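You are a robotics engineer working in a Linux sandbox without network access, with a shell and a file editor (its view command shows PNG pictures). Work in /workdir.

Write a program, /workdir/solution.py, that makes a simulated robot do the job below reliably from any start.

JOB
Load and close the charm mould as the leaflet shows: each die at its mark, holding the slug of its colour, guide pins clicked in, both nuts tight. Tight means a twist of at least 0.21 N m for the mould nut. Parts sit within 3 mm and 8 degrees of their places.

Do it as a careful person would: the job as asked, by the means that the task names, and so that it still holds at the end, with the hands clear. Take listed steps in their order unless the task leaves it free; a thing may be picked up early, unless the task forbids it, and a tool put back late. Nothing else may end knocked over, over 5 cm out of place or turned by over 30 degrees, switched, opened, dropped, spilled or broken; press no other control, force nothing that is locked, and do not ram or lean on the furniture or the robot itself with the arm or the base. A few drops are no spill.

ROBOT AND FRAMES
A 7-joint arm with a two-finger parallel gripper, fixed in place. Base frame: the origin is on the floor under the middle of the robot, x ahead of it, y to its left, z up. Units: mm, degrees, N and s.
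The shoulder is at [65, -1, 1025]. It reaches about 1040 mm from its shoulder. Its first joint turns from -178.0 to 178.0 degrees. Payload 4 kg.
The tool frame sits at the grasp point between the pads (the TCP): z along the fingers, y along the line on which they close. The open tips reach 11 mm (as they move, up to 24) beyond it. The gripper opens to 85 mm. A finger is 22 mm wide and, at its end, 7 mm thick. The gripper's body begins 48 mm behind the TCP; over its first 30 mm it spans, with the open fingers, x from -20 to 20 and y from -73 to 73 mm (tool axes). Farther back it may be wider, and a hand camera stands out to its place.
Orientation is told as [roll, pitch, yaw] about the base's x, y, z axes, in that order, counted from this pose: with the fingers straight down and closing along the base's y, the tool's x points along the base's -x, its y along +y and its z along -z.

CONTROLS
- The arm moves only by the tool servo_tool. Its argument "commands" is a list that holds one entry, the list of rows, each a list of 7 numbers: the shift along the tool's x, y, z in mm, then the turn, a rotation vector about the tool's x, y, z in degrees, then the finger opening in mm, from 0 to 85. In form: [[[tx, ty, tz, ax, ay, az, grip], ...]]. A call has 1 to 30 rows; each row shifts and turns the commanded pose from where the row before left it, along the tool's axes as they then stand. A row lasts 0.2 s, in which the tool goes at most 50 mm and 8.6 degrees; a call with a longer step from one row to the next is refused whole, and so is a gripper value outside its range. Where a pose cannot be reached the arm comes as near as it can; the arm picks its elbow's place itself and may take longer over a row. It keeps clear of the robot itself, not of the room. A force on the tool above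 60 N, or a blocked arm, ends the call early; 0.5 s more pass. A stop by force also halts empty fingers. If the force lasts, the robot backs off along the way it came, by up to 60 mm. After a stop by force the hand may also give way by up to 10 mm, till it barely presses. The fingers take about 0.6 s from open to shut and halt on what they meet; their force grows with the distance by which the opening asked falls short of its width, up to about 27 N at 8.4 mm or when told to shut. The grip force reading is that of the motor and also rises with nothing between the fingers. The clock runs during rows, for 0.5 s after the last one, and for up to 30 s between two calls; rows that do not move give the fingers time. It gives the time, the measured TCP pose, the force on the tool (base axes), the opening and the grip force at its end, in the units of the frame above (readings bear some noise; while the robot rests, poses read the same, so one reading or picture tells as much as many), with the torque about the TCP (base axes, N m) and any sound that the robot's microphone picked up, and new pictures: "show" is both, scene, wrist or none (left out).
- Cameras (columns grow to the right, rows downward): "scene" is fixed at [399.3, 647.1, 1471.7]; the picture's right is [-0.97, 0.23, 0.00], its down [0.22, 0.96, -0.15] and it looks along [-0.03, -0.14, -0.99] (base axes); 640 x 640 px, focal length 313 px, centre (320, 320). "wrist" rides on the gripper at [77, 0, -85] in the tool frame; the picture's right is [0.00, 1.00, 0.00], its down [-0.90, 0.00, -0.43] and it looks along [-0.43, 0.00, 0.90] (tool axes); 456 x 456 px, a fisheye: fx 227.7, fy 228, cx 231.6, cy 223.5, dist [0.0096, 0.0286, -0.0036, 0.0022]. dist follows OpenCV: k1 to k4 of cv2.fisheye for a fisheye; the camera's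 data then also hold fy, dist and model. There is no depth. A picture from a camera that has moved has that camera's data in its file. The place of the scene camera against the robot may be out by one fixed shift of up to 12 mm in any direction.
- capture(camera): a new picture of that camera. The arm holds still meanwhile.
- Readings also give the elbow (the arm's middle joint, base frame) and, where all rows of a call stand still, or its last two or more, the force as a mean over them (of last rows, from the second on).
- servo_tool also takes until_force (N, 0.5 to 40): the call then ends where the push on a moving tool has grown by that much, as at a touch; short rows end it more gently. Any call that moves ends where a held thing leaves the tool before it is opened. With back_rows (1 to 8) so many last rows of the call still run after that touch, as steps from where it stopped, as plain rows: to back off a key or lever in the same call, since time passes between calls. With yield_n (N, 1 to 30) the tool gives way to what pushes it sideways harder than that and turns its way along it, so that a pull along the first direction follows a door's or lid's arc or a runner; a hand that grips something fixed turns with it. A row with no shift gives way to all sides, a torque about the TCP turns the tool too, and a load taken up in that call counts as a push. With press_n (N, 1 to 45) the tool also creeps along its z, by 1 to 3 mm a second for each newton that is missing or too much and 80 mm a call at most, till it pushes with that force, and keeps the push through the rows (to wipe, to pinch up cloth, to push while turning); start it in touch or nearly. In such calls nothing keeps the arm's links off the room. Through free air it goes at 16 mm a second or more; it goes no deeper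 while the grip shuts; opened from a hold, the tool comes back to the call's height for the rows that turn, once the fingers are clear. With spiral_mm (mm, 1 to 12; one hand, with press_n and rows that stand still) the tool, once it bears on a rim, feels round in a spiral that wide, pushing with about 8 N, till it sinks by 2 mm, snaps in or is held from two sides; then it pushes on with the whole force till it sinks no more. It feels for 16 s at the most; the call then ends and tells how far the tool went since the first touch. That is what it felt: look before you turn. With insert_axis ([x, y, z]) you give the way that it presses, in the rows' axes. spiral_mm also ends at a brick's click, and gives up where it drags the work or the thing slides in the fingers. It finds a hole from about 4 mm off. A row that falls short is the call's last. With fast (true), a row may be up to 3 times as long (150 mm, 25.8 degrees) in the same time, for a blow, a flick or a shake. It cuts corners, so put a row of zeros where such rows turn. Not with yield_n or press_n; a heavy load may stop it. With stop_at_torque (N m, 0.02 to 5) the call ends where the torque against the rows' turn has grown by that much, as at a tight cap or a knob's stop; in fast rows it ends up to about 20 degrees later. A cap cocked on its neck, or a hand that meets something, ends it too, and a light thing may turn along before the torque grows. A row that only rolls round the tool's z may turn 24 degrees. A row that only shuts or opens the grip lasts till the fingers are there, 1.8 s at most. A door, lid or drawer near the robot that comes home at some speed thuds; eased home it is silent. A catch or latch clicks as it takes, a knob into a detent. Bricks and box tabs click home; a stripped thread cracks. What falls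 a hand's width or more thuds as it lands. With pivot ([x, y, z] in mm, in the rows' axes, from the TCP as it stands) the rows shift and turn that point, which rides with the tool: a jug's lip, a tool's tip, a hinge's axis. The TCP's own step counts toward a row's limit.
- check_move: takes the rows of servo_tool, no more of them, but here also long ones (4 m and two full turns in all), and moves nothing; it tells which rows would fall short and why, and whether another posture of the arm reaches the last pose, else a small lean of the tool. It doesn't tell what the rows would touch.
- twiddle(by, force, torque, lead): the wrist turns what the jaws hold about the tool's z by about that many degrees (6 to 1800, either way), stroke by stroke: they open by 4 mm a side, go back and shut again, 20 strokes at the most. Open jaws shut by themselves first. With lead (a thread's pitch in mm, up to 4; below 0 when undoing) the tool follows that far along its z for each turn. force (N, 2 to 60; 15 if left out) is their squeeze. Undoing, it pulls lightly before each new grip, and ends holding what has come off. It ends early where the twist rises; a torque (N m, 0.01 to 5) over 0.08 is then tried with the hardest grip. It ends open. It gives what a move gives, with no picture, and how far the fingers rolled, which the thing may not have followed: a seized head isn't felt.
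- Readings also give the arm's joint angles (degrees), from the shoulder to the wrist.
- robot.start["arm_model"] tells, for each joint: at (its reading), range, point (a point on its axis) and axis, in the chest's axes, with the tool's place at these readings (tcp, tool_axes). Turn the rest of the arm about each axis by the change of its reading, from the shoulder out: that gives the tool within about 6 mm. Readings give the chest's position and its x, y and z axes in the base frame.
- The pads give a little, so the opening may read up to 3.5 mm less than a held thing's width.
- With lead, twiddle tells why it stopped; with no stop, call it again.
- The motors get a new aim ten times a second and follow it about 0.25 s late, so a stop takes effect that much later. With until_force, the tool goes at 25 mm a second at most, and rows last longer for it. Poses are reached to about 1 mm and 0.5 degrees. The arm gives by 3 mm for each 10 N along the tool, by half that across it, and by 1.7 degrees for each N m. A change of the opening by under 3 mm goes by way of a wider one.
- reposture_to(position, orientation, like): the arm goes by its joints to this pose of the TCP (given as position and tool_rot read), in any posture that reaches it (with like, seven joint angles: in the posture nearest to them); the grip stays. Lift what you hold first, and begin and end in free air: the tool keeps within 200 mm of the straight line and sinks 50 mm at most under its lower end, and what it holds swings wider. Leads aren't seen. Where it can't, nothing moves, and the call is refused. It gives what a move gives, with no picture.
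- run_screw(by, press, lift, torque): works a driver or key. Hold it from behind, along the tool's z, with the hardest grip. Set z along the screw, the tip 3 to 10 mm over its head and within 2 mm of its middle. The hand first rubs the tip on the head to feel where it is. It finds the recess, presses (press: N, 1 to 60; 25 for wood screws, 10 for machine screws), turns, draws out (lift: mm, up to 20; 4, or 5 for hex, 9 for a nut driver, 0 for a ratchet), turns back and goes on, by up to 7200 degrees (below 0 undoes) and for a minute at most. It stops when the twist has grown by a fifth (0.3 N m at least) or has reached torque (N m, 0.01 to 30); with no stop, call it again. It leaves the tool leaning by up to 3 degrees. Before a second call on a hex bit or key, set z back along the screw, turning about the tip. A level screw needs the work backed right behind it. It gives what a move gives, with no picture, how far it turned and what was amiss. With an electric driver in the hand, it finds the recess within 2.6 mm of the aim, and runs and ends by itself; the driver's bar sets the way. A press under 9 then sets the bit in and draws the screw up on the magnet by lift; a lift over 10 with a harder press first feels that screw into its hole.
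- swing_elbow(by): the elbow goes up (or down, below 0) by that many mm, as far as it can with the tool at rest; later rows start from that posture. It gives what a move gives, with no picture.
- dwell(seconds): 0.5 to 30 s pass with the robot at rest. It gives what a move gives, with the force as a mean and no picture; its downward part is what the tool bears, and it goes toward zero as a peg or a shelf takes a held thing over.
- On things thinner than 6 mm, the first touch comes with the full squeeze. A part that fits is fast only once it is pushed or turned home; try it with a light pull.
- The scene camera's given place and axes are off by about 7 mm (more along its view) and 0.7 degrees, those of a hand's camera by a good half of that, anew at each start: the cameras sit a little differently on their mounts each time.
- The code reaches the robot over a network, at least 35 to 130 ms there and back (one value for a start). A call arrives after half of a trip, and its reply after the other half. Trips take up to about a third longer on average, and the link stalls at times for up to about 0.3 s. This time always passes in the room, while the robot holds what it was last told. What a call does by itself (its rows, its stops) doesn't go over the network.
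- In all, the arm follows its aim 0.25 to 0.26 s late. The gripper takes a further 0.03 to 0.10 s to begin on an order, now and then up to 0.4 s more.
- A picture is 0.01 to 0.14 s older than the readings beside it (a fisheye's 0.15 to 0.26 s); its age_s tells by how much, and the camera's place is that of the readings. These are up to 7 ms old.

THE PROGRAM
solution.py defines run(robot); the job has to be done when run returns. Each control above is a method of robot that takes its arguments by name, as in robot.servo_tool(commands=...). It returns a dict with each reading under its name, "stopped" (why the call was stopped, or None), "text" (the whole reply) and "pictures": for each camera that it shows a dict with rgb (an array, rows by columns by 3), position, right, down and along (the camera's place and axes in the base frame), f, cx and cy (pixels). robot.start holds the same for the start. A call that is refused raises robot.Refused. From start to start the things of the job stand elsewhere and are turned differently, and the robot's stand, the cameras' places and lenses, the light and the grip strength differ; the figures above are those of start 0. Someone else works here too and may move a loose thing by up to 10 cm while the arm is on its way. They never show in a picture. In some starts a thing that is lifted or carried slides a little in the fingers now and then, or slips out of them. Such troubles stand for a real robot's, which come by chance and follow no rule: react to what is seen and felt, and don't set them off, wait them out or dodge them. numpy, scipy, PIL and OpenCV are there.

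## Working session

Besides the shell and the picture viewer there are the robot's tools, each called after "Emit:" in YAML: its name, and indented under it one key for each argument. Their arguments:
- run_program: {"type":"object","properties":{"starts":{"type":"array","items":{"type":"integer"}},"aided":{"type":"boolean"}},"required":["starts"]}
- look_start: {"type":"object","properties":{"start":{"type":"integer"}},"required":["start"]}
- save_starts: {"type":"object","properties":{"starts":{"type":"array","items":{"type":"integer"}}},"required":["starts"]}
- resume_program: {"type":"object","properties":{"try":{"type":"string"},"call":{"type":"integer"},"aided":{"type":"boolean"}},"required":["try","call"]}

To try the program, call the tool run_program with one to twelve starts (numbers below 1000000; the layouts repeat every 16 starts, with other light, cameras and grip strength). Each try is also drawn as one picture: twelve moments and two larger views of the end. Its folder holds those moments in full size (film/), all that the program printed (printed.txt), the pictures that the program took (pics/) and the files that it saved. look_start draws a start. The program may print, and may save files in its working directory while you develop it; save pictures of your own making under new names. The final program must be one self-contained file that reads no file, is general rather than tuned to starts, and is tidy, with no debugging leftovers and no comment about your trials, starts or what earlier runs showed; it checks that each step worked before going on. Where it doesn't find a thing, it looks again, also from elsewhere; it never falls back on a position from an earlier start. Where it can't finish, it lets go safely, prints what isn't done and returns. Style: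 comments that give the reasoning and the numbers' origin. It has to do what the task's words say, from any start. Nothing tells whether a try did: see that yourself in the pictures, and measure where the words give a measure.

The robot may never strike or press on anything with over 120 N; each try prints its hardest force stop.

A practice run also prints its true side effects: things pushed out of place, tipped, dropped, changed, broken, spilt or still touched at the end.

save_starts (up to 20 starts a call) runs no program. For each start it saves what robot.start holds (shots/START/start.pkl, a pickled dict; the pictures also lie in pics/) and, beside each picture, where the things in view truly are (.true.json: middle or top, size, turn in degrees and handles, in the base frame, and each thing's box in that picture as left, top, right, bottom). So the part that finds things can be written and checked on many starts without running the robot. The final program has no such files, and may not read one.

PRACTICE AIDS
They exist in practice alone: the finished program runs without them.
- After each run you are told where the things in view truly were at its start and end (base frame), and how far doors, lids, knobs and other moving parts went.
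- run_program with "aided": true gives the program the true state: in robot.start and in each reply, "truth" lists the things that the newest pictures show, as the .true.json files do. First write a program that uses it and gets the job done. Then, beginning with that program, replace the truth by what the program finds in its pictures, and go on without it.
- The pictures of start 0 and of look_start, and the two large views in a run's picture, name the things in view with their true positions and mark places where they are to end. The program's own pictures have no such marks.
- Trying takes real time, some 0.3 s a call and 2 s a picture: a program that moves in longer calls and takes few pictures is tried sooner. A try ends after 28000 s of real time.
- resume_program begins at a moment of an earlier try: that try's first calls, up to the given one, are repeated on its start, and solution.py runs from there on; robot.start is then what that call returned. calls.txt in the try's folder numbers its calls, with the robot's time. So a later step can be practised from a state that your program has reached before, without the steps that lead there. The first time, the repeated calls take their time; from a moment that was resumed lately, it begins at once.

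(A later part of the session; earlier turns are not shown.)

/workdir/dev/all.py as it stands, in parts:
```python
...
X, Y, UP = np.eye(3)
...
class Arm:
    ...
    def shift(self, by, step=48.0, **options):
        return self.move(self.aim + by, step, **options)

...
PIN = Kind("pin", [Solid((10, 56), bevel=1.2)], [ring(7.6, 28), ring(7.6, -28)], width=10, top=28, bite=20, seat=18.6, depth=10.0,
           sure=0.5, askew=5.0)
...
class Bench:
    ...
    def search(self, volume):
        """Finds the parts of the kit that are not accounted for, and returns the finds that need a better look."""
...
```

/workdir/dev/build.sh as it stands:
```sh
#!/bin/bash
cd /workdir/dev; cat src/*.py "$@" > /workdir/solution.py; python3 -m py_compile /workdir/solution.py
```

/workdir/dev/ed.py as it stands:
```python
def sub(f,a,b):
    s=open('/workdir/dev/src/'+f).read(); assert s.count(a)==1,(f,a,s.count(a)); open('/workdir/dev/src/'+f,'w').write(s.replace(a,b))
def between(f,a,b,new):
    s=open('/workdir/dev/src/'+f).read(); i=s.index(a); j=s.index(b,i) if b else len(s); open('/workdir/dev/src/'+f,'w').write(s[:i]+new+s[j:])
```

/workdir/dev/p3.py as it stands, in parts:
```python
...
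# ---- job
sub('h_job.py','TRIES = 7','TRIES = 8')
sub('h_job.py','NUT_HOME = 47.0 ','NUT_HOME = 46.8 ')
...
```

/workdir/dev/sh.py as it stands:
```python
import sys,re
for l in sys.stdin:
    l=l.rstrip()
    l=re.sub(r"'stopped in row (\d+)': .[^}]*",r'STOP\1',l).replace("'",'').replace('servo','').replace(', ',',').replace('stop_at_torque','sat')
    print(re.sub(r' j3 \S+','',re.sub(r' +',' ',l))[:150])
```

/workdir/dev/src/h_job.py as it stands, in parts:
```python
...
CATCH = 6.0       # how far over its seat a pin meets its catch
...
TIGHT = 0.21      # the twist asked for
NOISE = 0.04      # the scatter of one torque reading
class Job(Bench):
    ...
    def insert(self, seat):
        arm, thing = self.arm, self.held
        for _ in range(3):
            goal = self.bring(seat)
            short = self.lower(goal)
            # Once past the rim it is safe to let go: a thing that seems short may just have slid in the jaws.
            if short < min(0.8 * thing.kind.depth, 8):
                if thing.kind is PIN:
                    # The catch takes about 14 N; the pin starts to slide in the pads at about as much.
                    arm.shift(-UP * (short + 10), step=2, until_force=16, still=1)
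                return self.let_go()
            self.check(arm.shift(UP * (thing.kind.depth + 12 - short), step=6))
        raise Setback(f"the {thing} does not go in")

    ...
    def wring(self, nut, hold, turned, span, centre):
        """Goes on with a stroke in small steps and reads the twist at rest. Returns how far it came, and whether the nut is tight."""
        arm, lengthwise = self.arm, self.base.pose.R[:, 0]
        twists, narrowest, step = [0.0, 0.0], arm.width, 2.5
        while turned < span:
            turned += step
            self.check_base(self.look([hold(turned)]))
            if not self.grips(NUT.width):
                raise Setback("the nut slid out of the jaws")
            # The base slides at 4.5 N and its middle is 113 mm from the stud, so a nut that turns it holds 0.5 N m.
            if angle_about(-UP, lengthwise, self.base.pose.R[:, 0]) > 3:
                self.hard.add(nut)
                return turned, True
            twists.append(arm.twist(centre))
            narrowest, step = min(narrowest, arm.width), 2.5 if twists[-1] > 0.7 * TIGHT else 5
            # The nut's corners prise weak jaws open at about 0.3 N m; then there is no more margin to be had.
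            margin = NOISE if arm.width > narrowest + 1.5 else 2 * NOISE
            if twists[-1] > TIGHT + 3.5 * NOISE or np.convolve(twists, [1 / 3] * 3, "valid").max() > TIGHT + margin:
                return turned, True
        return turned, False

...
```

Emit:
run_program:
  starts: [147,150,124,153,134,113]
  aided: true

```text
start 147: the program ran to its end; ended at 988 s after 520 calls; force stops 0; side effects: none; picture: runs/023_start147/film.png
truly, at the start (base frame, mm): mould base middle [246.0, 616.0, 822.0], turned -16.0 degrees; heart die middle [435.0, 329.0, 800.0], turned -46.0 degrees; plastic slug middle [421.0, 451.0, 796.0], turned -45.0 degrees; star die middle [349.0, 444.0, 800.0], turned -45.0 degrees; plastic slug middle [495.0, 378.0, 796.0], turned -45.0 degrees; flower die middle [485.0, 308.0, 800.0], turned -45.0 degrees; plastic slug middle [384.0, 488.0, 796.0], turned -45.0 degrees; butterfly die middle [394.0, 399.0, 800.0], turned -45.0 degrees; plastic slug middle [458.0, 415.0, 796.0], turned -45.0 degrees; pressure plate middle [520.0, 463.0, 814.0], turned -45.0 degrees; steel collar middle [335.0, 379.0, 785.0], turned -122.0 degrees; steel collar middle [381.0, 346.0, 785.0], turned -121.0 degrees; guide pin middle [661.0, 336.0, 817.0], turned -45.0 degrees; mould nut middle [462.0, 247.0, 785.0], turned -64.0 degrees; guide pin middle [622.0, 297.0, 817.0], turned -45.0 degrees; mould nut middle [515.0, 194.0, 785.0], turned -89.0 degrees
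truly, at the end (base frame, mm): mould base middle [246.0, 615.0, 822.0], turned -16.0 degrees; heart die middle [177.0, 634.0, 807.0], turned -16.0 degrees; star die middle [223.0, 621.0, 807.0], turned -17.0 degrees; flower die middle [269.0, 608.0, 807.0], turned -16.0 degrees; pressure plate middle [247.0, 616.0, 844.0], turned -16.0 degrees; guide pin middle [345.0, 566.0, 824.0], turned -45.0 degrees; mould nut middle [134.0, 629.0, 852.0], turned -106.0 degrees; guide pin middle [148.0, 664.0, 824.0], turned -46.0 degrees; mould nut middle [359.0, 600.0, 852.0], turned -119.0 degrees; mould parts board middle [509.0, 389.0, 791.0], turned -45.0 degrees; bottle top middle [285.0, 849.0, 791.0], turned -22.0 degrees; rose charm middle [530.0, 694.0, 785.0], turned -45.0 degrees; heart charm middle [559.0, 645.0, 785.0], turned -45.0 degrees; bottle top middle [310.0, 875.0, 791.0], turned 24.0 degrees; steel cap dish middle [297.0, 888.0, 789.0], turned -45.0 degrees; flower charm middle [520.0, 801.0, 816.0], turned -44.0 degrees
Setback: the green slug slipped out.
slid nut [-0.1 -0.  -3.1] err[-0.1 -1.1 -0. ] tilt 0/0

start 150: the program ran to its end; ended at 1188 s after 596 calls; force stops 0; side effects: none; picture: runs/023_start150/film.png
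truly, at the start (base frame, mm): mould base middle [286.0, 619.0, 822.0], turned 11.0 degrees; heart die middle [358.0, 280.0, 791.0], turned -26.0 degrees; plastic slug middle [386.0, 416.0, 796.0], turned -45.0 degrees; star die middle [314.0, 409.0, 800.0], turned -45.0 degrees; plastic slug middle [459.0, 342.0, 796.0], turned -45.0 degrees; flower die middle [421.0, 236.0, 796.0], turned -24.0 degrees; plastic slug middle [331.0, 454.0, 796.0], turned 47.0 degrees; butterfly die middle [305.0, 340.0, 791.0], turned 47.0 degrees; plastic slug middle [423.0, 379.0, 796.0], turned -45.0 degrees; pressure plate middle [484.0, 428.0, 814.0], turned -45.0 degrees; steel collar middle [575.0, 294.0, 794.0], turned 40.0 degrees; steel collar middle [634.0, 353.0, 789.0], turned 124.0 degrees; guide pin middle [626.0, 301.0, 817.0], turned -45.0 degrees; mould nut middle [496.0, 232.0, 794.0], turned -45.0 degrees; guide pin middle [587.0, 262.0, 817.0], turned -45.0 degrees; mould nut middle [484.0, 158.0, 785.0], turned -175.0 degrees
truly, at the end (base frame, mm): mould base middle [290.0, 607.0, 822.0], turned 5.0 degrees; pressure plate middle [290.0, 608.0, 844.0], turned -175.0 degrees; guide pin middle [399.0, 598.0, 825.0], turned -55.0 degrees; mould nut middle [180.0, 580.0, 852.0], turned -81.0 degrees; guide pin middle [180.0, 617.0, 824.0], turned -40.0 degrees; mould nut middle [399.0, 635.0, 853.0], turned 153.0 degrees; rose charm middle [495.0, 658.0, 785.0], turned -45.0 degrees; heart charm middle [523.0, 610.0, 785.0], turned -45.0 degrees; mould parts board middle [474.0, 354.0, 791.0], turned -45.0 degrees; flower charm middle [485.0, 766.0, 816.0], turned -44.0 degrees; star charm middle [551.0, 653.0, 784.0], turned -45.0 degrees; flower charm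 middle [470.0, 781.0, 817.0], turned -47.0 degrees; freeform charm middle [478.0, 771.0, 809.0], turned -45.0 degrees; bottle top middle [249.0, 814.0, 791.0], turned -22.0 degrees; flower charm middle [506.0, 762.0, 809.0], turned -44.0 degrees; flower charm middle [461.0, 801.0, 816.0], turned -59.0 degrees
Setback: the yellow die slipped out.
slid blue die [ 0.1 -0.1 -3. ] err[0.6 0.3 1.2] tilt 1/1 yaw-0.5
Setback: the plate slipped out.
Setback: the collar had to be set aside first.
Setback: the collar had to be set aside first.

start 124: the program ran to its end; ended at 1246 s after 643 calls; force stops 0; side effects: none; picture: runs/023_start124/film.png
truly, at the start (base frame, mm): mould base middle [320.0, 569.0, 822.0], turned 30.0 degrees; heart die middle [471.0, 215.0, 796.0], turned 136.0 degrees; plastic slug middle [469.0, 340.0, 796.0], turned 177.0 degrees; star die middle [396.0, 339.0, 800.0], turned -44.0 degrees; plastic slug middle [544.0, 276.0, 796.0], turned -44.0 degrees; flower die middle [522.0, 187.0, 800.0], turned 126.0 degrees; plastic slug middle [431.0, 384.0, 796.0], turned -44.0 degrees; butterfly die middle [442.0, 281.0, 800.0], turned -10.0 degrees; plastic slug middle [519.0, 316.0, 796.0], turned 66.0 degrees; pressure plate middle [566.0, 362.0, 814.0], turned -44.0 degrees; steel collar middle [315.0, 384.0, 785.0], turned -4.0 degrees; steel collar middle [368.0, 414.0, 785.0], turned -36.0 degrees; guide pin middle [711.0, 238.0, 817.0], turned -44.0 degrees; mould nut middle [550.0, 95.0, 785.0], turned -158.0 degrees; guide pin middle [673.0, 198.0, 817.0], turned -44.0 degrees; mould nut middle [625.0, 126.0, 794.0], turned -44.0 degrees
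truly, at the end (base frame, mm): mould base middle [324.0, 573.0, 822.0], turned 31.0 degrees; pressure plate middle [323.0, 574.0, 844.0], turned -149.0 degrees; guide pin middle [427.0, 612.0, 825.0], turned -44.0 degrees; mould nut middle [237.0, 501.0, 852.0], turned 171.0 degrees; guide pin middle [221.0, 535.0, 824.0], turned -29.0 degrees; mould nut middle [411.0, 646.0, 853.0], turned -90.0 degrees; bottle top middle [320.0, 743.0, 791.0], turned -22.0 degrees; rose charm middle [566.0, 587.0, 785.0], turned -45.0 degrees; heart charm middle [594.0, 539.0, 785.0], turned -45.0 degrees; bottle top middle [345.0, 769.0, 791.0], turned 24.0 degrees; bottle top middle [293.0, 770.0, 791.0], turned -45.0 degrees; flower charm middle [540.0, 710.0, 817.0], turned -47.0 degrees; flower charm middle [556.0, 695.0, 816.0], turned -44.0 degrees; freeform charm middle [549.0, 700.0, 809.0], turned -45.0 degrees; steel cap dish middle [332.0, 782.0, 789.0], turned -45.0 degrees; flower charm middle [532.0, 731.0, 816.0], turned -59.0 degrees
Setback: the red die slipped out.
Setback: the arm was stopped: stopped in row 1: the force on the tool changed by as much as was asked; the commanded pose now lies on the row's line, as far along as the tool got.
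Setback: the jaws did not close on the red die.
Setback: the red die had to be set aside first.

start 153: the program ran to its end; ended at 1262 s after 638 calls; force stops 0; side effects: none; picture: runs/023_start153/film.png
truly, at the start (base frame, mm): mould base middle [284.0, 680.0, 822.0], turned -158.0 degrees; heart die middle [380.0, 366.0, 798.0], turned -9.0 degrees; plastic slug middle [400.0, 494.0, 796.0], turned 89.0 degrees; star die middle [290.0, 482.0, 800.0], turned 66.0 degrees; plastic slug middle [460.0, 413.0, 796.0], turned -45.0 degrees; flower die middle [401.0, 306.0, 791.0], turned 44.0 degrees; plastic slug middle [349.0, 523.0, 796.0], turned -45.0 degrees; butterfly die middle [359.0, 434.0, 800.0], turned -45.0 degrees; plastic slug middle [419.0, 425.0, 796.0], turned -151.0 degrees; pressure plate middle [484.0, 499.0, 814.0], turned -45.0 degrees; steel collar middle [445.0, 273.0, 785.0], turned -134.0 degrees; steel collar middle [465.0, 231.0, 785.0], turned 37.0 degrees; guide pin middle [626.0, 371.0, 817.0], turned -45.0 degrees; mould nut middle [496.0, 303.0, 794.0], turned -45.0 degrees; guide pin middle [587.0, 332.0, 817.0], turned -45.0 degrees; mould nut middle [537.0, 262.0, 794.0], turned -45.0 degrees
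truly, at the end (base frame, mm): mould base middle [289.0, 679.0, 822.0], turned -159.0 degrees; pressure plate middle [288.0, 679.0, 844.0], turned -160.0 degrees; guide pin middle [397.0, 699.0, 825.0], turned -41.0 degrees; mould nut middle [388.0, 735.0, 854.0], turned -96.0 degrees; guide pin middle [181.0, 660.0, 824.0], turned -38.0 degrees; mould nut middle [190.0, 624.0, 852.0], turned -78.0 degrees; rose charm middle [495.0, 729.0, 785.0], turned -45.0 degrees; heart charm middle [524.0, 680.0, 785.0], turned -45.0 degrees; mould parts board middle [474.0, 424.0, 791.0], turned -45.0 degrees; flower charm middle [485.0, 836.0, 816.0], turned -44.0 degrees; star charm middle [551.0, 723.0, 784.0], turned -45.0 degrees; flower charm middle [470.0, 851.0, 817.0], turned -47.0 degrees; freeform charm middle [478.0, 841.0, 809.0], turned -45.0 degrees; bottle top middle [250.0, 885.0, 791.0], turned -22.0 degrees; flower charm middle [507.0, 832.0, 809.0], turned -44.0 degrees; flower charm middle [461.0, 872.0, 816.0], turned -59.0 degrees
Setback: the blue die slipped out.
Setback: the blue die had to be set aside first.
slid plate [ 0.3 -0.1 -3.3] err[0.3 0.1 0.5] tilt 0/1 yaw-0.3
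Setback: the nut slipped out.

start 134: the program ran to its end; ended at 1052 s after 531 calls; force stops 0; side effects: none; picture: runs/023_start134/film.png
truly, at the start (base frame, mm): mould base middle [286.0, 619.0, 822.0], turned 11.0 degrees; heart die middle [358.0, 280.0, 791.0], turned -26.0 degrees; plastic slug middle [386.0, 416.0, 796.0], turned -45.0 degrees; star die middle [314.0, 409.0, 800.0], turned -45.0 degrees; plastic slug middle [459.0, 342.0, 796.0], turned -45.0 degrees; flower die middle [421.0, 236.0, 796.0], turned -24.0 degrees; plastic slug middle [331.0, 454.0, 796.0], turned 47.0 degrees; butterfly die middle [305.0, 340.0, 791.0], turned 47.0 degrees; plastic slug middle [423.0, 379.0, 796.0], turned -45.0 degrees; pressure plate middle [484.0, 428.0, 814.0], turned -45.0 degrees; steel collar middle [575.0, 294.0, 794.0], turned 40.0 degrees; steel collar middle [634.0, 353.0, 789.0], turned 124.0 degrees; guide pin middle [626.0, 301.0, 817.0], turned -45.0 degrees; mould nut middle [496.0, 232.0, 794.0], turned -45.0 degrees; guide pin middle [587.0, 262.0, 817.0], turned -45.0 degrees; mould nut middle [484.0, 158.0, 785.0], turned -175.0 degrees
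truly, at the end (base frame, mm): mould base middle [291.0, 612.0, 822.0], turned 7.0 degrees; pressure plate middle [290.0, 612.0, 844.0], turned 7.0 degrees; guide pin middle [400.0, 605.0, 825.0], turned -54.0 degrees; mould nut middle [181.0, 582.0, 852.0], turned -81.0 degrees; guide pin middle [181.0, 619.0, 824.0], turned -38.0 degrees; mould nut middle [400.0, 642.0, 853.0], turned 164.0 degrees; rose charm middle [495.0, 658.0, 785.0], turned -45.0 degrees; heart charm middle [523.0, 610.0, 785.0], turned -45.0 degrees; mould parts board middle [474.0, 354.0, 791.0], turned -45.0 degrees; flower charm middle [485.0, 766.0, 816.0], turned -44.0 degrees; star charm middle [551.0, 653.0, 784.0], turned -45.0 degrees; flower charm middle [470.0, 781.0, 817.0], turned -47.0 degrees; freeform charm middle [478.0, 771.0, 809.0], turned -45.0 degrees; bottle top middle [249.0, 814.0, 791.0], turned -22.0 degrees; flower charm middle [506.0, 762.0, 809.0], turned -44.0 degrees; flower charm middle [461.0, 801.0, 816.0], turned -59.0 degrees
Setback: the collar had to be set aside first.
Setback: the collar had to be set aside first.

start 113: the program ran to its end; ended at 971 s after 530 calls; force stops 0; side effects: none; picture: runs/023_start113/film.png
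truly, at the start (base frame, mm): mould base middle [285.0, 592.0, 822.0], turned 39.0 degrees; heart die middle [320.0, 252.0, 791.0], turned -171.0 degrees; plastic slug middle [351.0, 381.0, 796.0], turned -45.0 degrees; star die middle [249.0, 350.0, 797.0], turned 42.0 degrees; plastic slug middle [438.0, 296.0, 796.0], turned 70.0 degrees; flower die middle [414.0, 238.0, 800.0], turned -45.0 degrees; plastic slug middle [305.0, 441.0, 796.0], turned 72.0 degrees; butterfly die middle [317.0, 332.0, 800.0], turned 56.0 degrees; plastic slug middle [387.0, 344.0, 796.0], turned -45.0 degrees; pressure plate middle [449.0, 393.0, 814.0], turned -45.0 degrees; steel collar middle [114.0, 500.0, 785.0], turned -122.0 degrees; steel collar middle [543.0, 259.0, 794.0], turned 130.0 degrees; guide pin middle [590.0, 265.0, 817.0], turned -45.0 degrees; mould nut middle [462.0, 209.0, 794.0], turned 43.0 degrees; guide pin middle [551.0, 226.0, 817.0], turned -45.0 degrees; mould nut middle [449.0, 144.0, 785.0], turned -113.0 degrees
truly, at the end (base frame, mm): mould base middle [285.0, 592.0, 822.0], turned 38.0 degrees; pressure plate middle [284.0, 592.0, 844.0], turned -142.0 degrees; guide pin middle [382.0, 643.0, 825.0], turned -36.0 degrees; mould nut middle [208.0, 509.0, 852.0], turned 3.0 degrees; guide pin middle [188.0, 541.0, 824.0], turned -52.0 degrees; mould nut middle [363.0, 675.0, 853.0], turned 101.0 degrees; rose charm middle [460.0, 623.0, 785.0], turned -45.0 degrees; heart charm middle [488.0, 574.0, 785.0], turned -45.0 degrees; flower charm middle [450.0, 730.0, 816.0], turned -44.0 degrees; star charm middle [515.0, 617.0, 784.0], turned -45.0 degrees; mould parts board middle [438.0, 319.0, 791.0], turned -45.0 degrees; flower charm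 middle [434.0, 745.0, 817.0], turned -47.0 degrees; freeform charm middle [443.0, 735.0, 809.0], turned -45.0 degrees; flower charm middle [471.0, 727.0, 809.0], turned -44.0 degrees; flower charm middle [426.0, 766.0, 816.0], turned -59.0 degrees; freeform charm middle [432.0, 758.0, 809.0], turned -45.0 degrees
slid pin [ -0.   -0.  -13.6] err[  0.    1.4 -14.2] tilt 1/1
```

```bash
cd /workdir/dev; cat > tw.py <<'E'
import sys,re,glob
for f in sorted(glob.glob(f'/workdir/runs/{sys.argv[1]}*/dbg.txt')):
    L=open(f).read().split('\n'); on=False; print('==',f.split('/')[3]); o=''; ff=0
    for l in L:
        if l.startswith('> screw nut 135'): on=True; o=''; hd=[]; n=0
        elif on and l.startswith('< reach_nut'): o+=' '.join(l.split()[4:])+':'
        elif on and l.startswith('< screw'):
            on=False; print(' ',x,o,'=>',l.split()[-1], f'hd{hd[-1]-hd[0]:.1f} F{ff}')
        elif on and l.startswith('  base'): hd.append(float(re.search(r'hd (\S+)',l)[1]))
        elif on and re.match(r'\s+\[\d+\]',l):
            T=float(re.search(r'T \[[^]]*, (\S+)\]',l)[1]); m=re.search(r' w (\S+) (\S+)',l); w=float(m[1]); x=re.findall(r'\[(\d+)\.\d+, \d',l)[0]
            if 'stop_at_torque' in l: o+=' |'+('S' if 'stopped in' in l else '-'); ff=m[2]
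            elif 'PIC' in l and w<31: o+=f' {T*100:.0f}'+(f'/{w:.1f}'[:1]+f'{w:.1f}'[1:] if len(sys.argv)>2 else '')
        elif l.startswith('END'): print(l[:420])
E
python3 tw.py 023 w
```

```text
== 023_start113Traceback (most recent call last):
  File "/workdir/dev/tw.py", line 9, in <module>
    elif on and l.startswith('  base'): hd.append(float(re.search(r'hd (\S+)',l)[1]))
                                                        ~~~~~~~~~~~~~~~~~~~~~~~~^^^
TypeError: 'NoneType' object is not subscriptable
```

```bash
cd /workdir/dev; grep -n "check_base" hook.py hook1.py | cut -c1-200; grep "^  base" ../runs/023_start113/dbg.txt | tail -2; tail -3 ../runs/023_start113/dbg.txt | cut -c1-400; sed -i "s/hd.append(float(re.search(r'hd (\\\\S+)',l)\[1\]))/hd.append(0)/" tw.py; python3 tw.py 023 w
```

```text
hook1.py:37:_base = Job.check_base
hook1.py:38:def check_base(self, *views):
hook1.py:40:Job.check_base = check_base
  base 0.94 [0.48 0.16 0.02] err[0.4 0.4 0.1] tilt 0/0 yaw0.2
  base 0.86 [-0.34  0.09  0.  ] err[0.  0.5 0.1] tilt 0/0 yaw0.3
    [530] 968.5 servo 14  [436.4, 317.7, 1098.3] [0.1, 0.1, -80.4] F [0.31, -0.38, 0.18] T [0.03, 0.06, 0.0] w 18.0 0.0 j3 -24.4  PIC
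    [531] 971.3 servo 10  [297.3, 515.6, 979.3] [0.2, 0.1, -79.9] F [-0.32, 0.35, 0.14] T [0.01, 0.0, -0.03] w 6.0 0.0 j3 -23.9  PIC
END die[-72, -1, 3]t0 slu[-72, -1, 17]t0 die[-23, 0, 3]t0 slu[-24, 1, 17]t0 die[24, 0, 3]t0 slu[25, 1, 17]t0 die[72, 1, 3]t0 slu[72, 1, 17]t0 pla[-1, 1, 39]t0 col[-111, -17, 37]t0 col[113, 17, 37]t0 pin[108, -20, 20]t1 nut[-112, -18, 47]t0 pin[-108, 20, 19]t1 nut[113, 17, 48]t0
== 023_start113
  208 lean 0 225: |- |- => 135>None hd0.0 F23.8
  360 lean 12 45: |- |- |- => 135>None hd0.0 F23.7
  209 lean 0 225: |- |- => 135>None hd0.0 F23.4
  362 lean 12 45: |- |- |- => 135>None hd0.0 F23.8
  208 lean 0 225: |S 6/7.8 10/7.8 6/7.5 4/7.5 -8/7.1 -2/6.0 15/6.0 25/6.0 24/6.0 12/6.0 23/6.0 33/6.0 38/6.0 => 135>111 hd0.0 F23.7
  361 lean 12 45: |S 18/5.7 16/5.7 14/5.7 14/5.7 20/6.0 16/6.0 18/6.0 20/6.0 17/6.0 |S 21/5.9 15/6.0 23/6.0 18/6.0 20/6.0 21/6.0 25/6.0 23/6.0 21/6.0 24/6.0 24/6.0 31/6.0 26/6.0 31/6.0 => 135>81 hd0.0 F23.4
  207 lean 0 225: |S 35/5.8 33/6.4 34/6.6 => 135>26 hd0.0 F24.1
END die[-72, -1, 3]t0 slu[-72, -1, 17]t0 die[-23, 0, 3]t0 slu[-24, 1, 17]t0 die[24, 0, 3]t0 slu[25, 1, 17]t0 die[72, 1, 3]t0 slu[72, 1, 17]t0 pla[-1, 1, 39]t0 col[-111, -17, 37]t0 col[113, 17, 37]t0 pin[108, -20, 20]t1 nut[-112, -18, 47]t0 pin[-108, 20, 19]t1 nut[113, 17, 48]t0
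== 023_start124
  235 lean 0 90: |- |- => 135>None hd0.0 F38.6
  410 lean 12 45: |- |- |- => 135>None hd0.0 F38.5
  238 lean 0 90: |- |- => 135>None hd0.0 F38.9
  408 lean 12 45: |- |- |- => 135>None hd0.0 F38.8
  235 lean 0 90: |S 13/6.1 21/6.1 20/6.1 29/6.1 32/6.1 30/6.1 => 135>59 hd0.0 F38.9
  409 lean 12 45: |S 12/7.8 14/7.8 16/7.8 17/7.8 15/7.8 14/7.8 15/7.6 7/7.6 0/6.9 -11/6.5 |S 19/6.0 20/6.0 18/6.0 18/6.0 23/6.0 28/6.0 27/6.0 26/5.5 27/5.5 26/5.5 39/5.5 => 135>80 hd0.0 F39.1
  235 lean 0 90: |S 45/6.2 => 135>15 hd0.0 F38.7
END die[-72, 1, 3]t0 slu[-72, 0, 17]t0 die[-23, 1, 3]t0 slu[-24, 1, 17]t0 die[25, 0, 3]t0 slu[25, 0, 17]t0 die[72, 1, 3]t0 slu[71, 2, 17]t0 pla[0, 1, 39]t0 col[-113, -16, 37]t0 col[111, 18, 37]t0 pin[108, -20, 20]t0 nut[-112, -17, 47]t0 pin[-108, 20, 19]t1 nut[112, 18, 48]t0
== 023_start134
  181 lean 0 225: |- |- => 135>None hd0.0 F29.7
  393 lean 22 90: |- |- => 135>None hd0.0 F29.9
  181 lean 0 225: |- |- => 135>None hd0.0 F29.5
  394 lean 22 90: |- |- => 135>None hd0.0 F29.9
  181 lean 0 225: |S 22/7.3 21/7.3 20/7.9 19/7.9 16/7.9 12/7.9 10/7.7 -3/7.4 -3/6.8 10/6.1 22/6.1 23/6.1 22/6.1 15/6.1 37/6.1 => 135>79 hd0.0 F29.9
  395 lean 22 90: |S 13/6.2 12/5.7 13/5.7 18/5.7 19/5.7 19/5.7 15/5.7 24/5.7 24/5.7 23/5.7 25/5.7 24/5.7 33/5.7 => 135>73 hd0.0 F29.4
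END die[-72, 1, 3]t0 slu[-72, 1, 17]t0 die[-24, 0, 3]t0 slu[-24, 0, 17]t0 die[24, 0, 3]t0 slu[23, 0, 17]t0 die[71, -1, 3]t0 slu[72, 0, 17]t0 pla[-1, 0, 39]t0 col[-113, -16, 37]t0 col[111, 17, 37]t0 pin[107, -20, 20]t0 nut[-113, -16, 47]t0 pin[-108, 20, 19]t0 nut[112, 16, 48]t0
== 023_start147
  136 lean 0 225: |- |- => 135>None hd0.0 F21.6
  358 lean 0 90: |- |- => 135>None hd0.0 F22.0
  132 lean 0 225: |- |- => 135>None hd0.0 F22.1
  359 lean 0 90: |- |- => 135>None hd0.0 F21.5
  134 lean 0 225: |S 22/5.9 18/5.9 24/5.9 22/5.9 24/5.9 25/6.1 25/6.7 21/7.1 15/7.1 20/7.5 17/7.5 15/7.8 16/7.8 12/7.8 5/7.6 -5/7.6 -9/6.9 -5/5.8 => 135>None hd0.0 F21.9
  358 lean 0 90: |S 13/6.1 14/6.1 18/6.1 18/6.1 18/6.1 18/6.1 20/6.1 18/6.1 21/6.1 26/6.1 22/6.1 24/6.1 23/6.1 23/6.4 23/6.8 19/7.1 17/7.1 21/7.7 16/7.7 13/8.1 13/8.1 |S 22/5.7 28/5.7 26/5.7 29/5.7 32/5.7 => 135>125 hd0.0 F21.6
  135 lean 0 225: |S 25/6.1 32/6.3 22/6.6 25/7.2 19/7.7 => 135>15 hd0.0 F21.9
END die[-72, -1, 2]t0 die[-24, -1, 2]t0 slu[-24, -1, 16]t0 die[24, 0, 2]t0 die[72, 0, 2]t0 slu[72, 1, 16]t0 pla[1, 1, 39]t0 pin[109, -20, 19]t1 nut[-112, -17, 47]t0 pin[-108, 20, 19]t1 nut[113, 17, 47]t0
== 023_start150
  178 lean 0 225: |- |- => 135>None hd0.0 F43.2
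  390 lean 22 90: |- |- => 135>None hd0.0 F42.7
  178 lean 0 225: |- |- => 135>None hd0.0 F43.0
  390 lean 22 90: |- |- => 135>None hd0.0 F42.8
  178 lean 0 225: |S 18/7.6 21/7.6 22/7.6 23/7.6 18/7.6 37/8.3 => 135>46 hd0.0 F42.8
  389 lean 22 90: |S 20/5.7 10/5.7 21/5.7 17/5.7 20/5.7 17/5.7 25/5.7 25/5.7 26/5.7 29/5.7 28/5.7 => 135>78 hd0.0 F42.8
  178 lean 0 225: |S 15/7.8 => 135>3 hd0.0 F42.6
END die[-72, 0, 3]t0 slu[-73, 0, 17]t0 die[-24, 0, 3]t0 slu[-25, 0, 17]t0 die[23, 1, 3]t0 die[71, 2, 3]t0 slu[70, 2, 17]t0 pla[0, 1, 39]t0 pin[108, -18, 20]t1 nut[-112, -17, 47]t0 pin[-109, 20, 19]t0 nut[111, 18, 48]t0
== 023_start153
  381 lean 22 45: |- |- |- => 135>None hd0.0 F35.1
  187 lean 0 225: |- |- => 135>None hd0.0 F34.6
  381 lean 22 45: |- |- |- => 135>None hd0.0 F34.6
  191 lean 0 225: |- |- => 135>None hd0.0 F35.1
  381 lean 22 45: |- |S 10/6.0 13/6.0 24/6.0 31/6.0 39/6.0 => 135>80 hd0.0 F34.8
  190 lean 0 225: |S 14/7.4 15/7.4 13/7.4 13/7.4 20/7.4 22/7.4 23/7.4 21/7.4 25/7.4 26/7.4 23/7.4 27/7.4 33/7.4 30/7.4 => 135>53 hd0.0 F35.0
  385 lean 22 45: |S 30/7.6 31/7.6 32/7.6 => 135>7 hd0.0 F35.0
END die[-72, 0, 3]t0 slu[-71, -1, 17]t0 die[-24, -1, 3]t0 slu[-24, -1, 17]t0 die[23, 0, 3]t0 slu[24, -1, 17]t0 die[72, -1, 3]t0 slu[72, -1, 16]t0 pla[1, 0, 39]t0 col[-111, -16, 38]t0 col[112, 17, 36]t0 pin[-108, 20, 20]t1 nut[-112, -17, 49]t0 pin[108, -21, 19]t0 nut[112, 16, 47]t0
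```

```bash
cd /workdir/dev; f=../runs/023_start150/dbg.txt; for n in $(grep -n -E "135>(46|3)$" $f | cut -d: -f1); do awk -v n=$n 'NR<=n{a[NR]=$0; if($0~/^> screw/)s=NR} END{for(i=s+3;i<=n;i++)print a[i]}' $f | python3 sh.py; done;  sed -n "$((n+1)),$((n+5))p" $f | python3 sh.py
```

```text
 [536] 1085.8 9 [177.2,577.4,907.3] [-0.3,-0.1,-138.5] F [-0.52,0.1,0.41] T [0.01,-0.02,-0.02] w 37.7 0.1 {stops so far: 1} PIC
 base 0.92 [ 0.55 -0.68 -0.02] err[-0. 0.4 0.7] tilt 0/0 yaw-0.2
< reach_nut cpu 0.11 lean 0 225
 [537] 1089.4 15 [179.7,577.8,891.6] [-0.3,0.4,-26.0] F [-0.8,-0.3,0.0] T [0.03,-0.01,0.0] w 37.7 0.1 {stops so far: 1}
 [538] 1090.7 1 {until_force: 6} [178.8,577.3,874.0] [-0.3,0.4,-26.1] F [0.5,0.1,1.5] T [-0.02,-0.01,-0.02] w 37.7 0.0 {stops so far: 1}
 [539] 1091.7 1 [180.1,579.3,874.4] [0.0,0.4,-26.1] F [1.03,2.86,-0.09] T [0.01,-0.03,0.04] w 27.6 42.9 {stops so far: 1}
 [540] 1095.8 30 {fast: False,sat: 0.21} [179.3,578.5,874.3] [-0.1,0.3,-57.0] F [-0.2,1.6,0.3] T [0.03,0.01,-0.11] w 27.6 42.8 {stops so far: 1,STOP11
 [541] 1097.0 3 [179.1,578.7,874.3] [0.0,-0.2,-59.1] F [0.82,-5.09,5.02] T [-0.07,0.03,0.18] w 27.6 43.4 {stops so far: 1} PIC
 base 0.82 [ 0.93 -0.31 0.01] err[0.9 0.1 0.7] tilt 0/0 yaw-0.6
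 [542] 1098.2 3 [179.0,578.7,874.3] [0.0,-0.2,-61.3] F [1.43,-5.26,5.29] T [-0.14,0.09,0.21] w 27.6 42.8 {stops so far: 1} PIC
 base 0.82 [-0.24 0.04 -0. ] err[0.7 0.1 0.7] tilt 0/0 yaw-0.6
 [543] 1099.4 3 [178.9,578.7,874.3] [-0.1,-0.4,-64.0] F [1.77,-6.27,6.24] T [-0.07,0.0,0.22] w 27.6 42.5 {stops so far: 1} PIC
 base 0.83 [ 0.04 -0.07 -0. ] err[0.7 0. 0.7] tilt 0/0 yaw-0.7
 [544] 1100.7 3 [178.8,578.7,874.3] [0.1,-0.3,-66.2] F [1.81,-5.62,6.44] T [-0.12,0.08,0.23] w 27.6 43.3 {stops so far: 1} PIC
 base 0.81 [-0.12 0.03 -0. ] err[0.6 0.1 0.7] tilt 0/0 yaw-0.7
 [545] 1101.9 3 [178.6,578.9,874.2] [0.1,-0.4,-68.8] F [-0.13,-5.53,6.32] T [-0.1,0.09,0.18] w 27.6 42.9 {stops so far: 1} PIC
 base 0.77 [0.11 0.22 0. ] err[0.7 0.3 0.7] tilt 0/0 yaw-0.7
 [546] 1103.1 3 [178.5,579.0,874.2] [0.2,-0.3,-71.3] F [0.23,-4.88,5.92] T [-0.07,-0.16,0.37] w 28.3 42.9 {stops so far: 1} PIC
 base 0.82 [ 0.35 0.04 -0. ] err[1.1 0.3 0.7] tilt 0/0 yaw-0.8
 [547] 1104.6 1 [178.5,578.9,874.0] [0.2,-0.3,-71.3] F [-0.1,-0.29,0.59] T [-0.01,0.02,-0.02] w 37.5 0.0 {stops so far: 1}
 [548] 1105.3 1 {fast: False} [178.1,580.9,890.0] [-0.2,0.0,-71.8] F [0.8,-0.2,0.5] T [-0.02,0.0,0.03] w 37.5 0.0 {stops so far: 1}
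 [549] 1106.1 1 [178.6,580.4,903.8] [0.0,0.2,-71.8] F [0.3,0.3,-0.1] T [-0.01,-0.01,0.0] w 37.5 0.1 {stops so far: 1}
< screw cpu 0.55 135>46
 base 0.91 [ 0.26 0.47 -0.02] err[-0.1 0.5 0.6] tilt 0/0 yaw-0.0
< reach_nut cpu 0.12 lean 0 225
 [570] 1143.1 15 [178.9,580.0,889.4] [0.3,-0.1,-26.1] F [0.3,0.6,0.0] T [-0.04,0.01,-0.04] w 37.9 0.1 {stops so far: 1}
 [571] 1144.4 1 {until_force: 6} [178.2,580.5,871.0] [0.2,-0.1,-26.2] F [0.5,0.0,0.6] T [0.0,-0.01,-0.01] w 37.9 0.0 {stops so far: 1}
 [572] 1145.4 1 [178.2,580.2,871.5] [0.2,-0.1,-26.2] F [0.35,-0.05,0.18] T [0.01,-0.04,0.08] w 27.8 42.5 {stops so far: 1}
 [573] 1146.2 30 {fast: False,sat: 0.21} [178.4,580.3,871.5] [0.2,-0.2,-26.7] F [-0.1,-0.8,0.8] T [0.0,-0.01,-0.22] w 27.8 42.6 {stops so far: 1,STOP2
 [574] 1147.4 3 [179.2,580.1,871.5] [0.2,0.0,-28.4] F [2.37,0.02,0.09] T [0.02,-0.13,0.15] w 27.8 42.4 {stops so far: 1} PIC
 base 0.35 [ 5.17 -9.08 0.06] err[1.1 0.5 0.7] tilt 0/0 yaw0.4
 [575] 1149.0 1 [178.0,580.2,872.6] [0.2,0.1,-29.0] F [0.97,0.26,-0.62] T [0.04,0.04,-0.01] w 37.3 0.0 {stops so far: 1}
 [576] 1149.8 1 {fast: False} [178.2,580.8,890.1] [0.3,0.1,-28.9] F [0.3,0.1,-0.3] T [-0.01,0.01,0.02] w 37.3 0.1 {stops so far: 1}
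 [577] 1150.5 1 [178.4,581.2,904.6] [0.3,0.1,-28.9] F [0.3,-0.5,-0.8] T [-0.03,-0.05,0.01] w 37.3 0.1 {stops so far: 1}
< screw cpu 0.81 135>3
> play nut call 578
> reach_nut nut call 578
 [578] 1154.4 16 [180.7,579.8,904.1] [-0.1,0.0,-138.6] F [0.4,-0.19,0.26] T [0.05,0.01,0.01] w 37.3 0.0 {stops so far: 1} PIC
 base 0.88 [-1.1 -0.85 -0.03] err[-0. -0.4 0.7] tilt 0/0 yaw0.4
< reach_nut cpu 0.13 lean 0 225
```

```bash
cd /workdir/dev; f=../runs/023_start134/dbg.txt; for n in $(grep -n -E "135>79$" $f | cut -d: -f1); do awk -v n=$n 'NR<=n{a[NR]=$0; if($0~/^> screw/)s=NR} END{for(i=s+3;i<=n;i++)print a[i]}' $f | python3 sh.py | sed 's/ tilt 0\/0//; s/ PIC//' | paste -sd' ' | sed 's/  \[/\n[/g' | cut -c1-190; done;  sed -n "$((n+1)),$((n+5))p" $f | python3 sh.py
```

```text
 [466] 949.6 9 [180.9,580.6,904.5] [0.0,-0.3,-138.8] F [-0.39,-0.06,0.23] T [-0.01,-0.02,-0.01] w 37.5 0.0  base 0.9 [ 0.19 -0.36 -0.01] err[-0.3 0.9 0.3] yaw-0.4 < reach_nut cpu 0.12 lean 0
[467] 953.3 15 [180.5,580.6,890.2] [-0.1,0.2,-26.2] F [0.6,-0.1,-1.1] T [0.02,-0.01,0.0] w 37.5 0.0
[468] 954.6 1 {until_force: 6} [180.2,580.3,872.3] [-0.2,0.1,-26.3] F [0.0,0.2,-1.2] T [0.02,0.03,-0.01] w 37.5 0.2
[469] 955.6 1 [181.0,581.8,872.9] [0.1,0.2,-26.3] F [0.74,2.35,0.08] T [0.02,-0.04,-0.03] w 27.3 30.2
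[470] 960.6 30 {fast: False,sat: 0.21} [181.0,581.5,872.7] [0.0,0.2,-55.2] F [1.6,1.3,1.2] T [0.05,-0.11,-0.08] w 27.3 29.9 {STOP10}
[471] 961.9 3 [180.9,581.6,872.7] [-0.1,0.0,-57.2] F [0.91,-2.84,2.36] T [0.01,0.02,0.22] w 27.3 29.7  base 0.85 [ 0.8 -0.38 0.01] err[0.5 0.5 0.4] yaw-0.7
[472] 963.1 3 [180.9,581.7,872.7] [-0.1,-0.2,-59.8] F [0.87,-2.78,2.96] T [-0.01,0.0,0.21] w 27.3 29.2  base 0.84 [-0. 0.3 0.01] err[0.5 0.8 0.4] yaw-0.6
[473] 964.4 3 [180.8,581.8,872.7] [-0.2,-0.3,-62.3] F [1.73,-2.49,2.64] T [0.0,-0.04,0.2] w 27.9 30.0  base 0.8 [-0.25 -0.14 0. ] err[0.2 0.7 0.4] yaw-0.6
[474] 965.7 3 [180.6,582.1,872.6] [0.0,-0.1,-64.7] F [1.33,-2.25,2.97] T [0.0,-0.07,0.19] w 27.9 29.2  base 0.82 [-0.5 -0.03 0. ] err[-0.3 0.7 0.4] yaw-0.6
[475] 967.0 3 [180.2,582.4,872.7] [0.0,-0.2,-67.0] F [0.03,-2.26,2.87] T [-0.06,-0.11,0.16] w 27.9 29.8  base 0.76 [-0.26 -0.21 -0. ] err[-0.5 0.5 0.4] yaw-0.5
[476] 968.2 3 [180.1,582.8,872.7] [0.0,-0.1,-69.6] F [-0.48,-1.68,2.62] T [-0.07,0.04,0.12] w 27.9 29.7  base 0.8 [ 1.23 0.27 -0. ] err[0.7 0.7 0.4] yaw-0.7
[477] 969.5 3 [180.3,583.2,872.6] [-0.1,0.0,-74.9] F [0.07,-0.1,2.11] T [-0.01,0.04,0.1] w 27.7 29.6  base 0.77 [-1.6 -0.05 0. ] err[-0.9 0.7 0.4] yaw-0.6
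[478] 970.8 3 [180.5,583.0,872.5] [-0.1,-0.1,-79.9] F [0.76,0.37,0.53] T [-0.01,0.03,-0.03] w 27.4 29.9  base 0.8 [ 1.48 0. -0. ] err[0.6 0.7 0.4] yaw-0.3
[479] 972.1 3 [180.6,583.0,872.5] [-0.1,-0.1,-85.2] F [0.21,0.22,0.26] T [-0.01,-0.03,-0.03] w 26.8 29.8  base 0.78 [-0.78 -0. -0. ] err[-0.2 0.7 0.4] yaw-0.4
[480] 973.4 3 [180.7,583.0,872.5] [-0.2,-0.1,-89.9] F [0.35,0.28,0.07] T [-0.04,0.05,0.1] w 26.1 29.5  base 0.79 [ 0.52 0.13 -0. ] err[0.3 0.8 0.4] yaw-0.6
[481] 974.6 3 [180.8,583.0,872.5] [-0.1,0.1,-94.7] F [0.87,1.53,-0.16] T [0.04,-0.03,0.22] w 26.1 30.2  base 0.83 [ 0.07 -0.29 -0. ] err[0.4 0.5 0.4] yaw-0.7
[482] 975.9 3 [181.1,583.1,872.4] [-0.1,0.2,-97.1] F [0.8,-0.19,0.01] T [0.02,-0.01,0.23] w 26.1 29.9  base 0.84 [ 0.46 -0.99 -0. ] err[0.9 0.5 0.3] yaw-0.2
[483] 977.2 3 [181.3,583.0,872.4] [-0.1,0.2,-99.6] F [1.46,-0.2,-0.07] T [0.03,0.02,0.22] w 26.1 30.1  base 0.84 [ 0.46 -1.32 -0. ] err[0.3 0.2 0.3] yaw0.1
[484] 978.5 3 [181.5,582.4,872.5] [-0.1,0.2,-102.3] F [0.81,-0.84,0.22] T [-0.04,-0.02,0.15] w 26.1 30.1  base 0.46 [ 0.95 -3.32 0.01] err[ 0.3 -0.1 0.4] yaw-0.3
[485] 980.4 3 [181.5,582.5,872.4] [0.0,0.2,-104.4] F [2.4,-1.17,0.13] T [0.03,-0.04,0.37] w 26.1 29.9  base 0.84 [ 0.14 -0.18 0. ] err[ 0.4 -0.3 0.4] yaw-0.4
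[486] 981.5 1 [180.6,583.2,872.3] [0.0,0.2,-104.9] F [0.38,-0.3,0.26] T [-0.01,-0.04,0.0] w 37.2 0.2
[487] 982.3 1 {fast: False} [181.2,583.1,889.9] [0.0,0.2,-104.9] F [-0.1,0.1,0.1] T [-0.02,0.05,-0.03] w 37.2 0.0
[488] 983.1 1 [181.2,582.8,903.7] [0.0,0.2,-104.9] F [-0.4,-0.2,0.2] T [-0.02,-0.02,0.02] w 37.2 0.0 < screw cpu 1.85 135>79
> screw nut 135 call 489
> reach_nut nut True call 489
 [489] 985.6 9 [398.1,641.5,902.8] [-0.2,22.1,-102.1] F [0.59,-0.14,0.13] T [0.02,0.0,0.04] w 37.2 0.0 PIC
 base 0.9 [-0.36 0.32 0.01] err[0. 0. 0.4] tilt 0/0 yaw-0.4
< reach_nut cpu 0.13 lean 22 90
```

```bash
cd /workdir/dev; cat ../runs/0{16,17,18,21,23}_*/dbg.txt | awk '/^> fetch/{k=$3} k=="pin"&&/^< lower/{printf "%d ", $NF}' | tr ' ' '\n' | sort -n | uniq -c | tr '\n' ';'; echo; grep -h "^slid" ../runs/0{16,17,18,21,23}_*/printed.txt | sed 's/ tilt.*//' | tr -s ' ' | tr '\n' ';'; echo; f=../runs/023_start113/dbg.txt; n=$(grep -n "grip pin .*13\.[56]" $f | head -1| cut -d: -f1); sed -n "$((n-1)),$((n+24))p" $f | python3 sh.py | cut -c1-130
```

```text
      1 -2;      1 0;      2 4;     18 5;     36 6;      1 7;
slid yellow die [-0.2 -0.1 -3.2] err[ 0.3 -0.8 0.1];slid yellow slug [-0. 0. -3.2] err[-0.5 -0.8 -0.8];slid pin [ -0. -0. -13.6] err[ 0. 1.4 -14.2];slid nut [-0.1 -0. -3.1] err[-0.1 -1.1 -0. ];slid blue die [ 0.1 -0.1 -3. ] err[0.6 0.3 1.2];slid plate [ 0.3 -0.1 -3.3] err[0.3 0.1 0.5];sed: invalid option -- '1'
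Usage: sed [OPTION]... {script-only-if-no-other-script} [input-file]...

  -n, --quiet, --silent
                 suppress automatic printing of pattern space
      --debug
                 annotate program execution
  -e script, --expression=script
                 add the script to the commands to be executed
  -f script-file, --file=script-file
                 add the contents of script-file to the commands to be executed
  --follow-symlinks
                 follow symlinks when processing in place
  -i[SUFFIX], --in-place[=SUFFIX]
                 edit files in place (makes backup if SUFFIX supplied)
  -l N, --line-length=N
                 specify the desired line-wrap length for the 'l' command
  --posix
                 disable all GNU extensions.
  -E, -r, --regexp-extended
                 use extended regular expressions in the script
                 (for portability use POSIX -E).
  -s, --separate
                 consider files as separate rather than as a single,
                 continuous long stream.
      --sandbox
                 operate in sandbox mode (disable e/r/w commands).
  -u, --unbuffered
                 load minimal amounts of data from the input files and flush
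                 the output buffers more often
  -z, --null-data
                 separate lines by NUL characters
      --help     display this help and exit
      --version  output version information and exit

If no -e, --expression, -f, or --file option is given, then the first
non-option argument is taken as the sed script to interpret.  All
remaining arguments are names of input files; if no input files are
specified, then the standard input is read.

GNU sed home page: <https://www.gnu.org/software/sed/>.
General help using GNU software: <https://www.gnu.org/gethelp/>.
```

```bash
cd /workdir/dev; f=../runs/023_start113/dbg.txt; n=$(grep -n "short -2" $f | head -1| cut -d: -f1); sed -n "$((n-12)),$((n+16))p" $f | python3 sh.py | cut -c1-130
```

```text
 [144] 269.2 2 {until_force: 5} [589.9,264.3,848.5] [0.6,12.5,-90.0] F [0.2,-0.8,0.0] T [0.04,-0.01,0.03] w 21.1 0.0
 [145] 270.2 1 [589.9,264.3,848.8] [0.6,12.5,-90.0] F [0.28,-0.12,0.1] T [-0.01,-0.01,0.0] w 9.6 24.0
 [146] 271.4 3 [588.8,264.1,873.5] [0.6,12.5,-90.0] F [0.3,0.7,0.0] T [0.01,0.0,0.01] w 9.6 24.3
< fetch cpu 0.82 lean 13
 [147] 272.4 1 [589.0,263.7,883.7] [0.6,12.5,-90.0] F [0.7,0.3,-0.7] T [-0.03,-0.02,0.02] w 9.6 24.0
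 [148] 276.0 15 [380.2,643.0,879.9] [0.3,12.1,-81.0] F [0.17,0.31,-0.56] T [-0.03,0.02,0.02] w 9.6 23.6 PIC
 grip pin [-2.81 -0.03 13.28] [ 0. 1.32 -0.01] err[ 0. 1.4 -14.2] tilt 1/1
 base 0.74 [-0.99 0.26 0.02] err[-1.3 1. 0. ] tilt 0/0 yaw0.2
 [149] 277.1 2 [378.9,643.5,882.5] [0.4,10.6,-81.0] F [-0.2,0.5,-0.6] T [-0.03,0.0,-0.04] w 9.6 23.5
 [150] 278.1 2 [380.2,644.2,883.9] [0.4,10.6,-81.0] F [-0.9,1.0,-0.2] T [0.01,-0.03,0.01] w 9.6 24.0
> lower call 151
 [151] 280.5 9 {until_force: 3.5} [381.0,644.3,868.4] [0.4,10.7,-81.0] F [0.1,-0.6,0.1] T [0.0,-0.01,0.0] w 9.6 23.5
< lower cpu 0.0 short -2.2
 [152] 282.1 5 {until_force: 16} [381.0,644.7,863.7] [0.4,10.7,-81.0] F [-0.2,-1.0,3.9] T [-0.08,0.04,-0.01] w 9.6 23.6
 [153] 283.5 1 [381.0,644.7,863.6] [0.3,10.7,-81.0] F [-0.18,0.07,0.08] T [0.03,0.0,0.01] w 16.8 0.1
 [154] 285.3 6 [380.4,644.4,911.5] [0.4,10.7,-81.0] F [0.16,-0.52,0.13] T [0.02,0.0,0.01] w 16.8 0.0 PIC
> push_home pin call 155
 [155] 288.4 8 [375.5,638.1,901.8] [0.1,22.1,-120.1] F [-0.12,-0.04,0.0] T [-0.03,-0.01,0.0] w 0.0 19.1 PIC
 base 0.8 [0.33 0.57 0.01] err[-0.9 1.6 0. ] tilt 0/0 yaw-0.1
 [156] 289.2 1 [375.5,638.1,901.5] [0.1,22.1,-120.1] F [0.03,0.27,0.04] T [0.02,0.01,0.01] w 0.0 19.2
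 [157] 290.2 2 [382.0,647.2,890.1] [0.1,22.1,-120.1] F [0.6,0.1,0.5] T [-0.01,0.0,0.0] w 0.0 19.4
 [158] 291.2 2 [380.6,646.4,891.3] [0.1,22.1,-120.0] F [-0.2,0.7,0.3] T [0.01,0.04,0.0] w 0.0 18.8
 [159] 292.6 6 {until_force: 3} [380.8,646.9,885.7] [0.1,22.0,-120.1] F [-0.4,0.0,0.8] T [0.03,0.0,-0.01] w 0.0 20.0 {STOP4}
 [160] 295.4 11 {press_n: 22} [382.9,651.5,878.9] [0.2,23.4,-120.0] F [0.48,-0.48,15.71] T [-0.09,-0.07,-0.03] w 0.0 14.2 {heard: 
 [161] 296.8 3 [378.9,642.2,890.0] [0.1,20.5,-120.1] F [0.3,-0.9,0.3] T [-0.03,0.01,-0.01] w 0.0 19.8
 [162] 297.8 2 [378.9,642.3,890.2] [0.1,20.5,-120.1] F [-0.1,-0.03,-0.21] T [0.01,-0.03,-0.01] w 0.0 19.1 PIC
< push_home cpu 0.93
> confirm pin call 163
 base 0.79 [ 0.14 -0.45 0. ] err[-0.8 1.1 0. ] tilt 0/0 yaw0.0
```

```bash
cd /workdir/dev; python3 - <<'E'
from ed import *
sub('h_job.py','''                if thing.kind is PIN:
                    # The catch takes about 14 N; the pin starts to slide in the pads at about as much.
                    arm.shift(-UP * (short + 10), step=2, until_force=16, still=1)
''','''                if thing.kind is PIN and "snap" not in arm.heard:
                    # The catch takes about 14 N; the pin starts to slide in the pads at about as much.
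                    arm.shift(-UP * (max(short, CATCH) + 10), step=2, until_force=16, still=1)
''')
sub('h_job.py','''            # The base slides at 4.5 N and its middle is 113 mm from the stud, so a nut that turns it holds 0.5 N m.
''','''            # The loose base slides at about 4.5 N, 113 mm from the stud: a nut that turns it holds more than is asked.
''')
sub('h_job.py','''            margin = NOISE if arm.width > narrowest + 1.5 else 2 * NOISE
            if twists[-1] > TIGHT + 3.5 * NOISE or np.convolve''','''            margin = NOISE / (1 + self.attempt) if arm.width > narrowest + 1.5 else 2.5 * NOISE
            if twists[-1] > 2 * TIGHT or np.convolve''')
E
sed -n '/def wring/,/def screw/p' src/h_job.py; python3 g5.py 3 2>&1 | tail -3 | cut -c1-400; ./build.sh; cp -r src src_v10
```

```text
    def wring(self, nut, hold, turned, span, centre):
        """Goes on with a stroke in small steps and reads the twist at rest. Returns how far it came, and whether the nut is tight."""
        arm, lengthwise = self.arm, self.base.pose.R[:, 0]
        twists, narrowest, step = [0.0, 0.0], arm.width, 2.5
        while turned < span:
            turned += step
            self.check_base(self.look([hold(turned)]))
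            if not self.grips(NUT.width):
                raise Setback("the nut slid out of the jaws")
            # The loose base slides at about 4.5 N, 113 mm from the stud: a nut that turns it holds more than is asked.
            if angle_about(-UP, lengthwise, self.base.pose.R[:, 0]) > 3:
                self.hard.add(nut)
                return turned, True
            twists.append(arm.twist(centre))
            narrowest, step = min(narrowest, arm.width), 2.5 if twists[-1] > 0.7 * TIGHT else 5
            # The nut's corners prise weak jaws open at about 0.3 N m; then there is no more margin to be had.
            margin = NOISE / (1 + self.attempt) if arm.width > narrowest + 1.5 else 2.5 * NOISE
            if twists[-1] > 2 * TIGHT or np.convolve(twists, [1 / 3] * 3, "valid").max() > TIGHT + margin:
                return turned, True
        return turned, False

    def screw(self, nut, degrees, firm=True):
3 710 die l0 0s | die l0 0s | die l0 0s | die l0 0s | slu l0 1s | slu l0 1s | slu l0 1s | slu l0 1s | pin l0 1s | pin l12 1s | pla l0 0s | col l0 1s | col l0 0s | nut l0 1s | scr1872 | STROKE l0 225.0 | nut l0 1s | scr1872 | STROKE l0 225.0 | scr135 | scr135 | STROKE l0 225.0 | STROKE l0 225.0 | scr-173 | scr-317 | STROKE l0 225.0 | STROKE l0 225.0 | scr135 | scr135 | STROKE l0 225.0 | STROKE l0 2
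```

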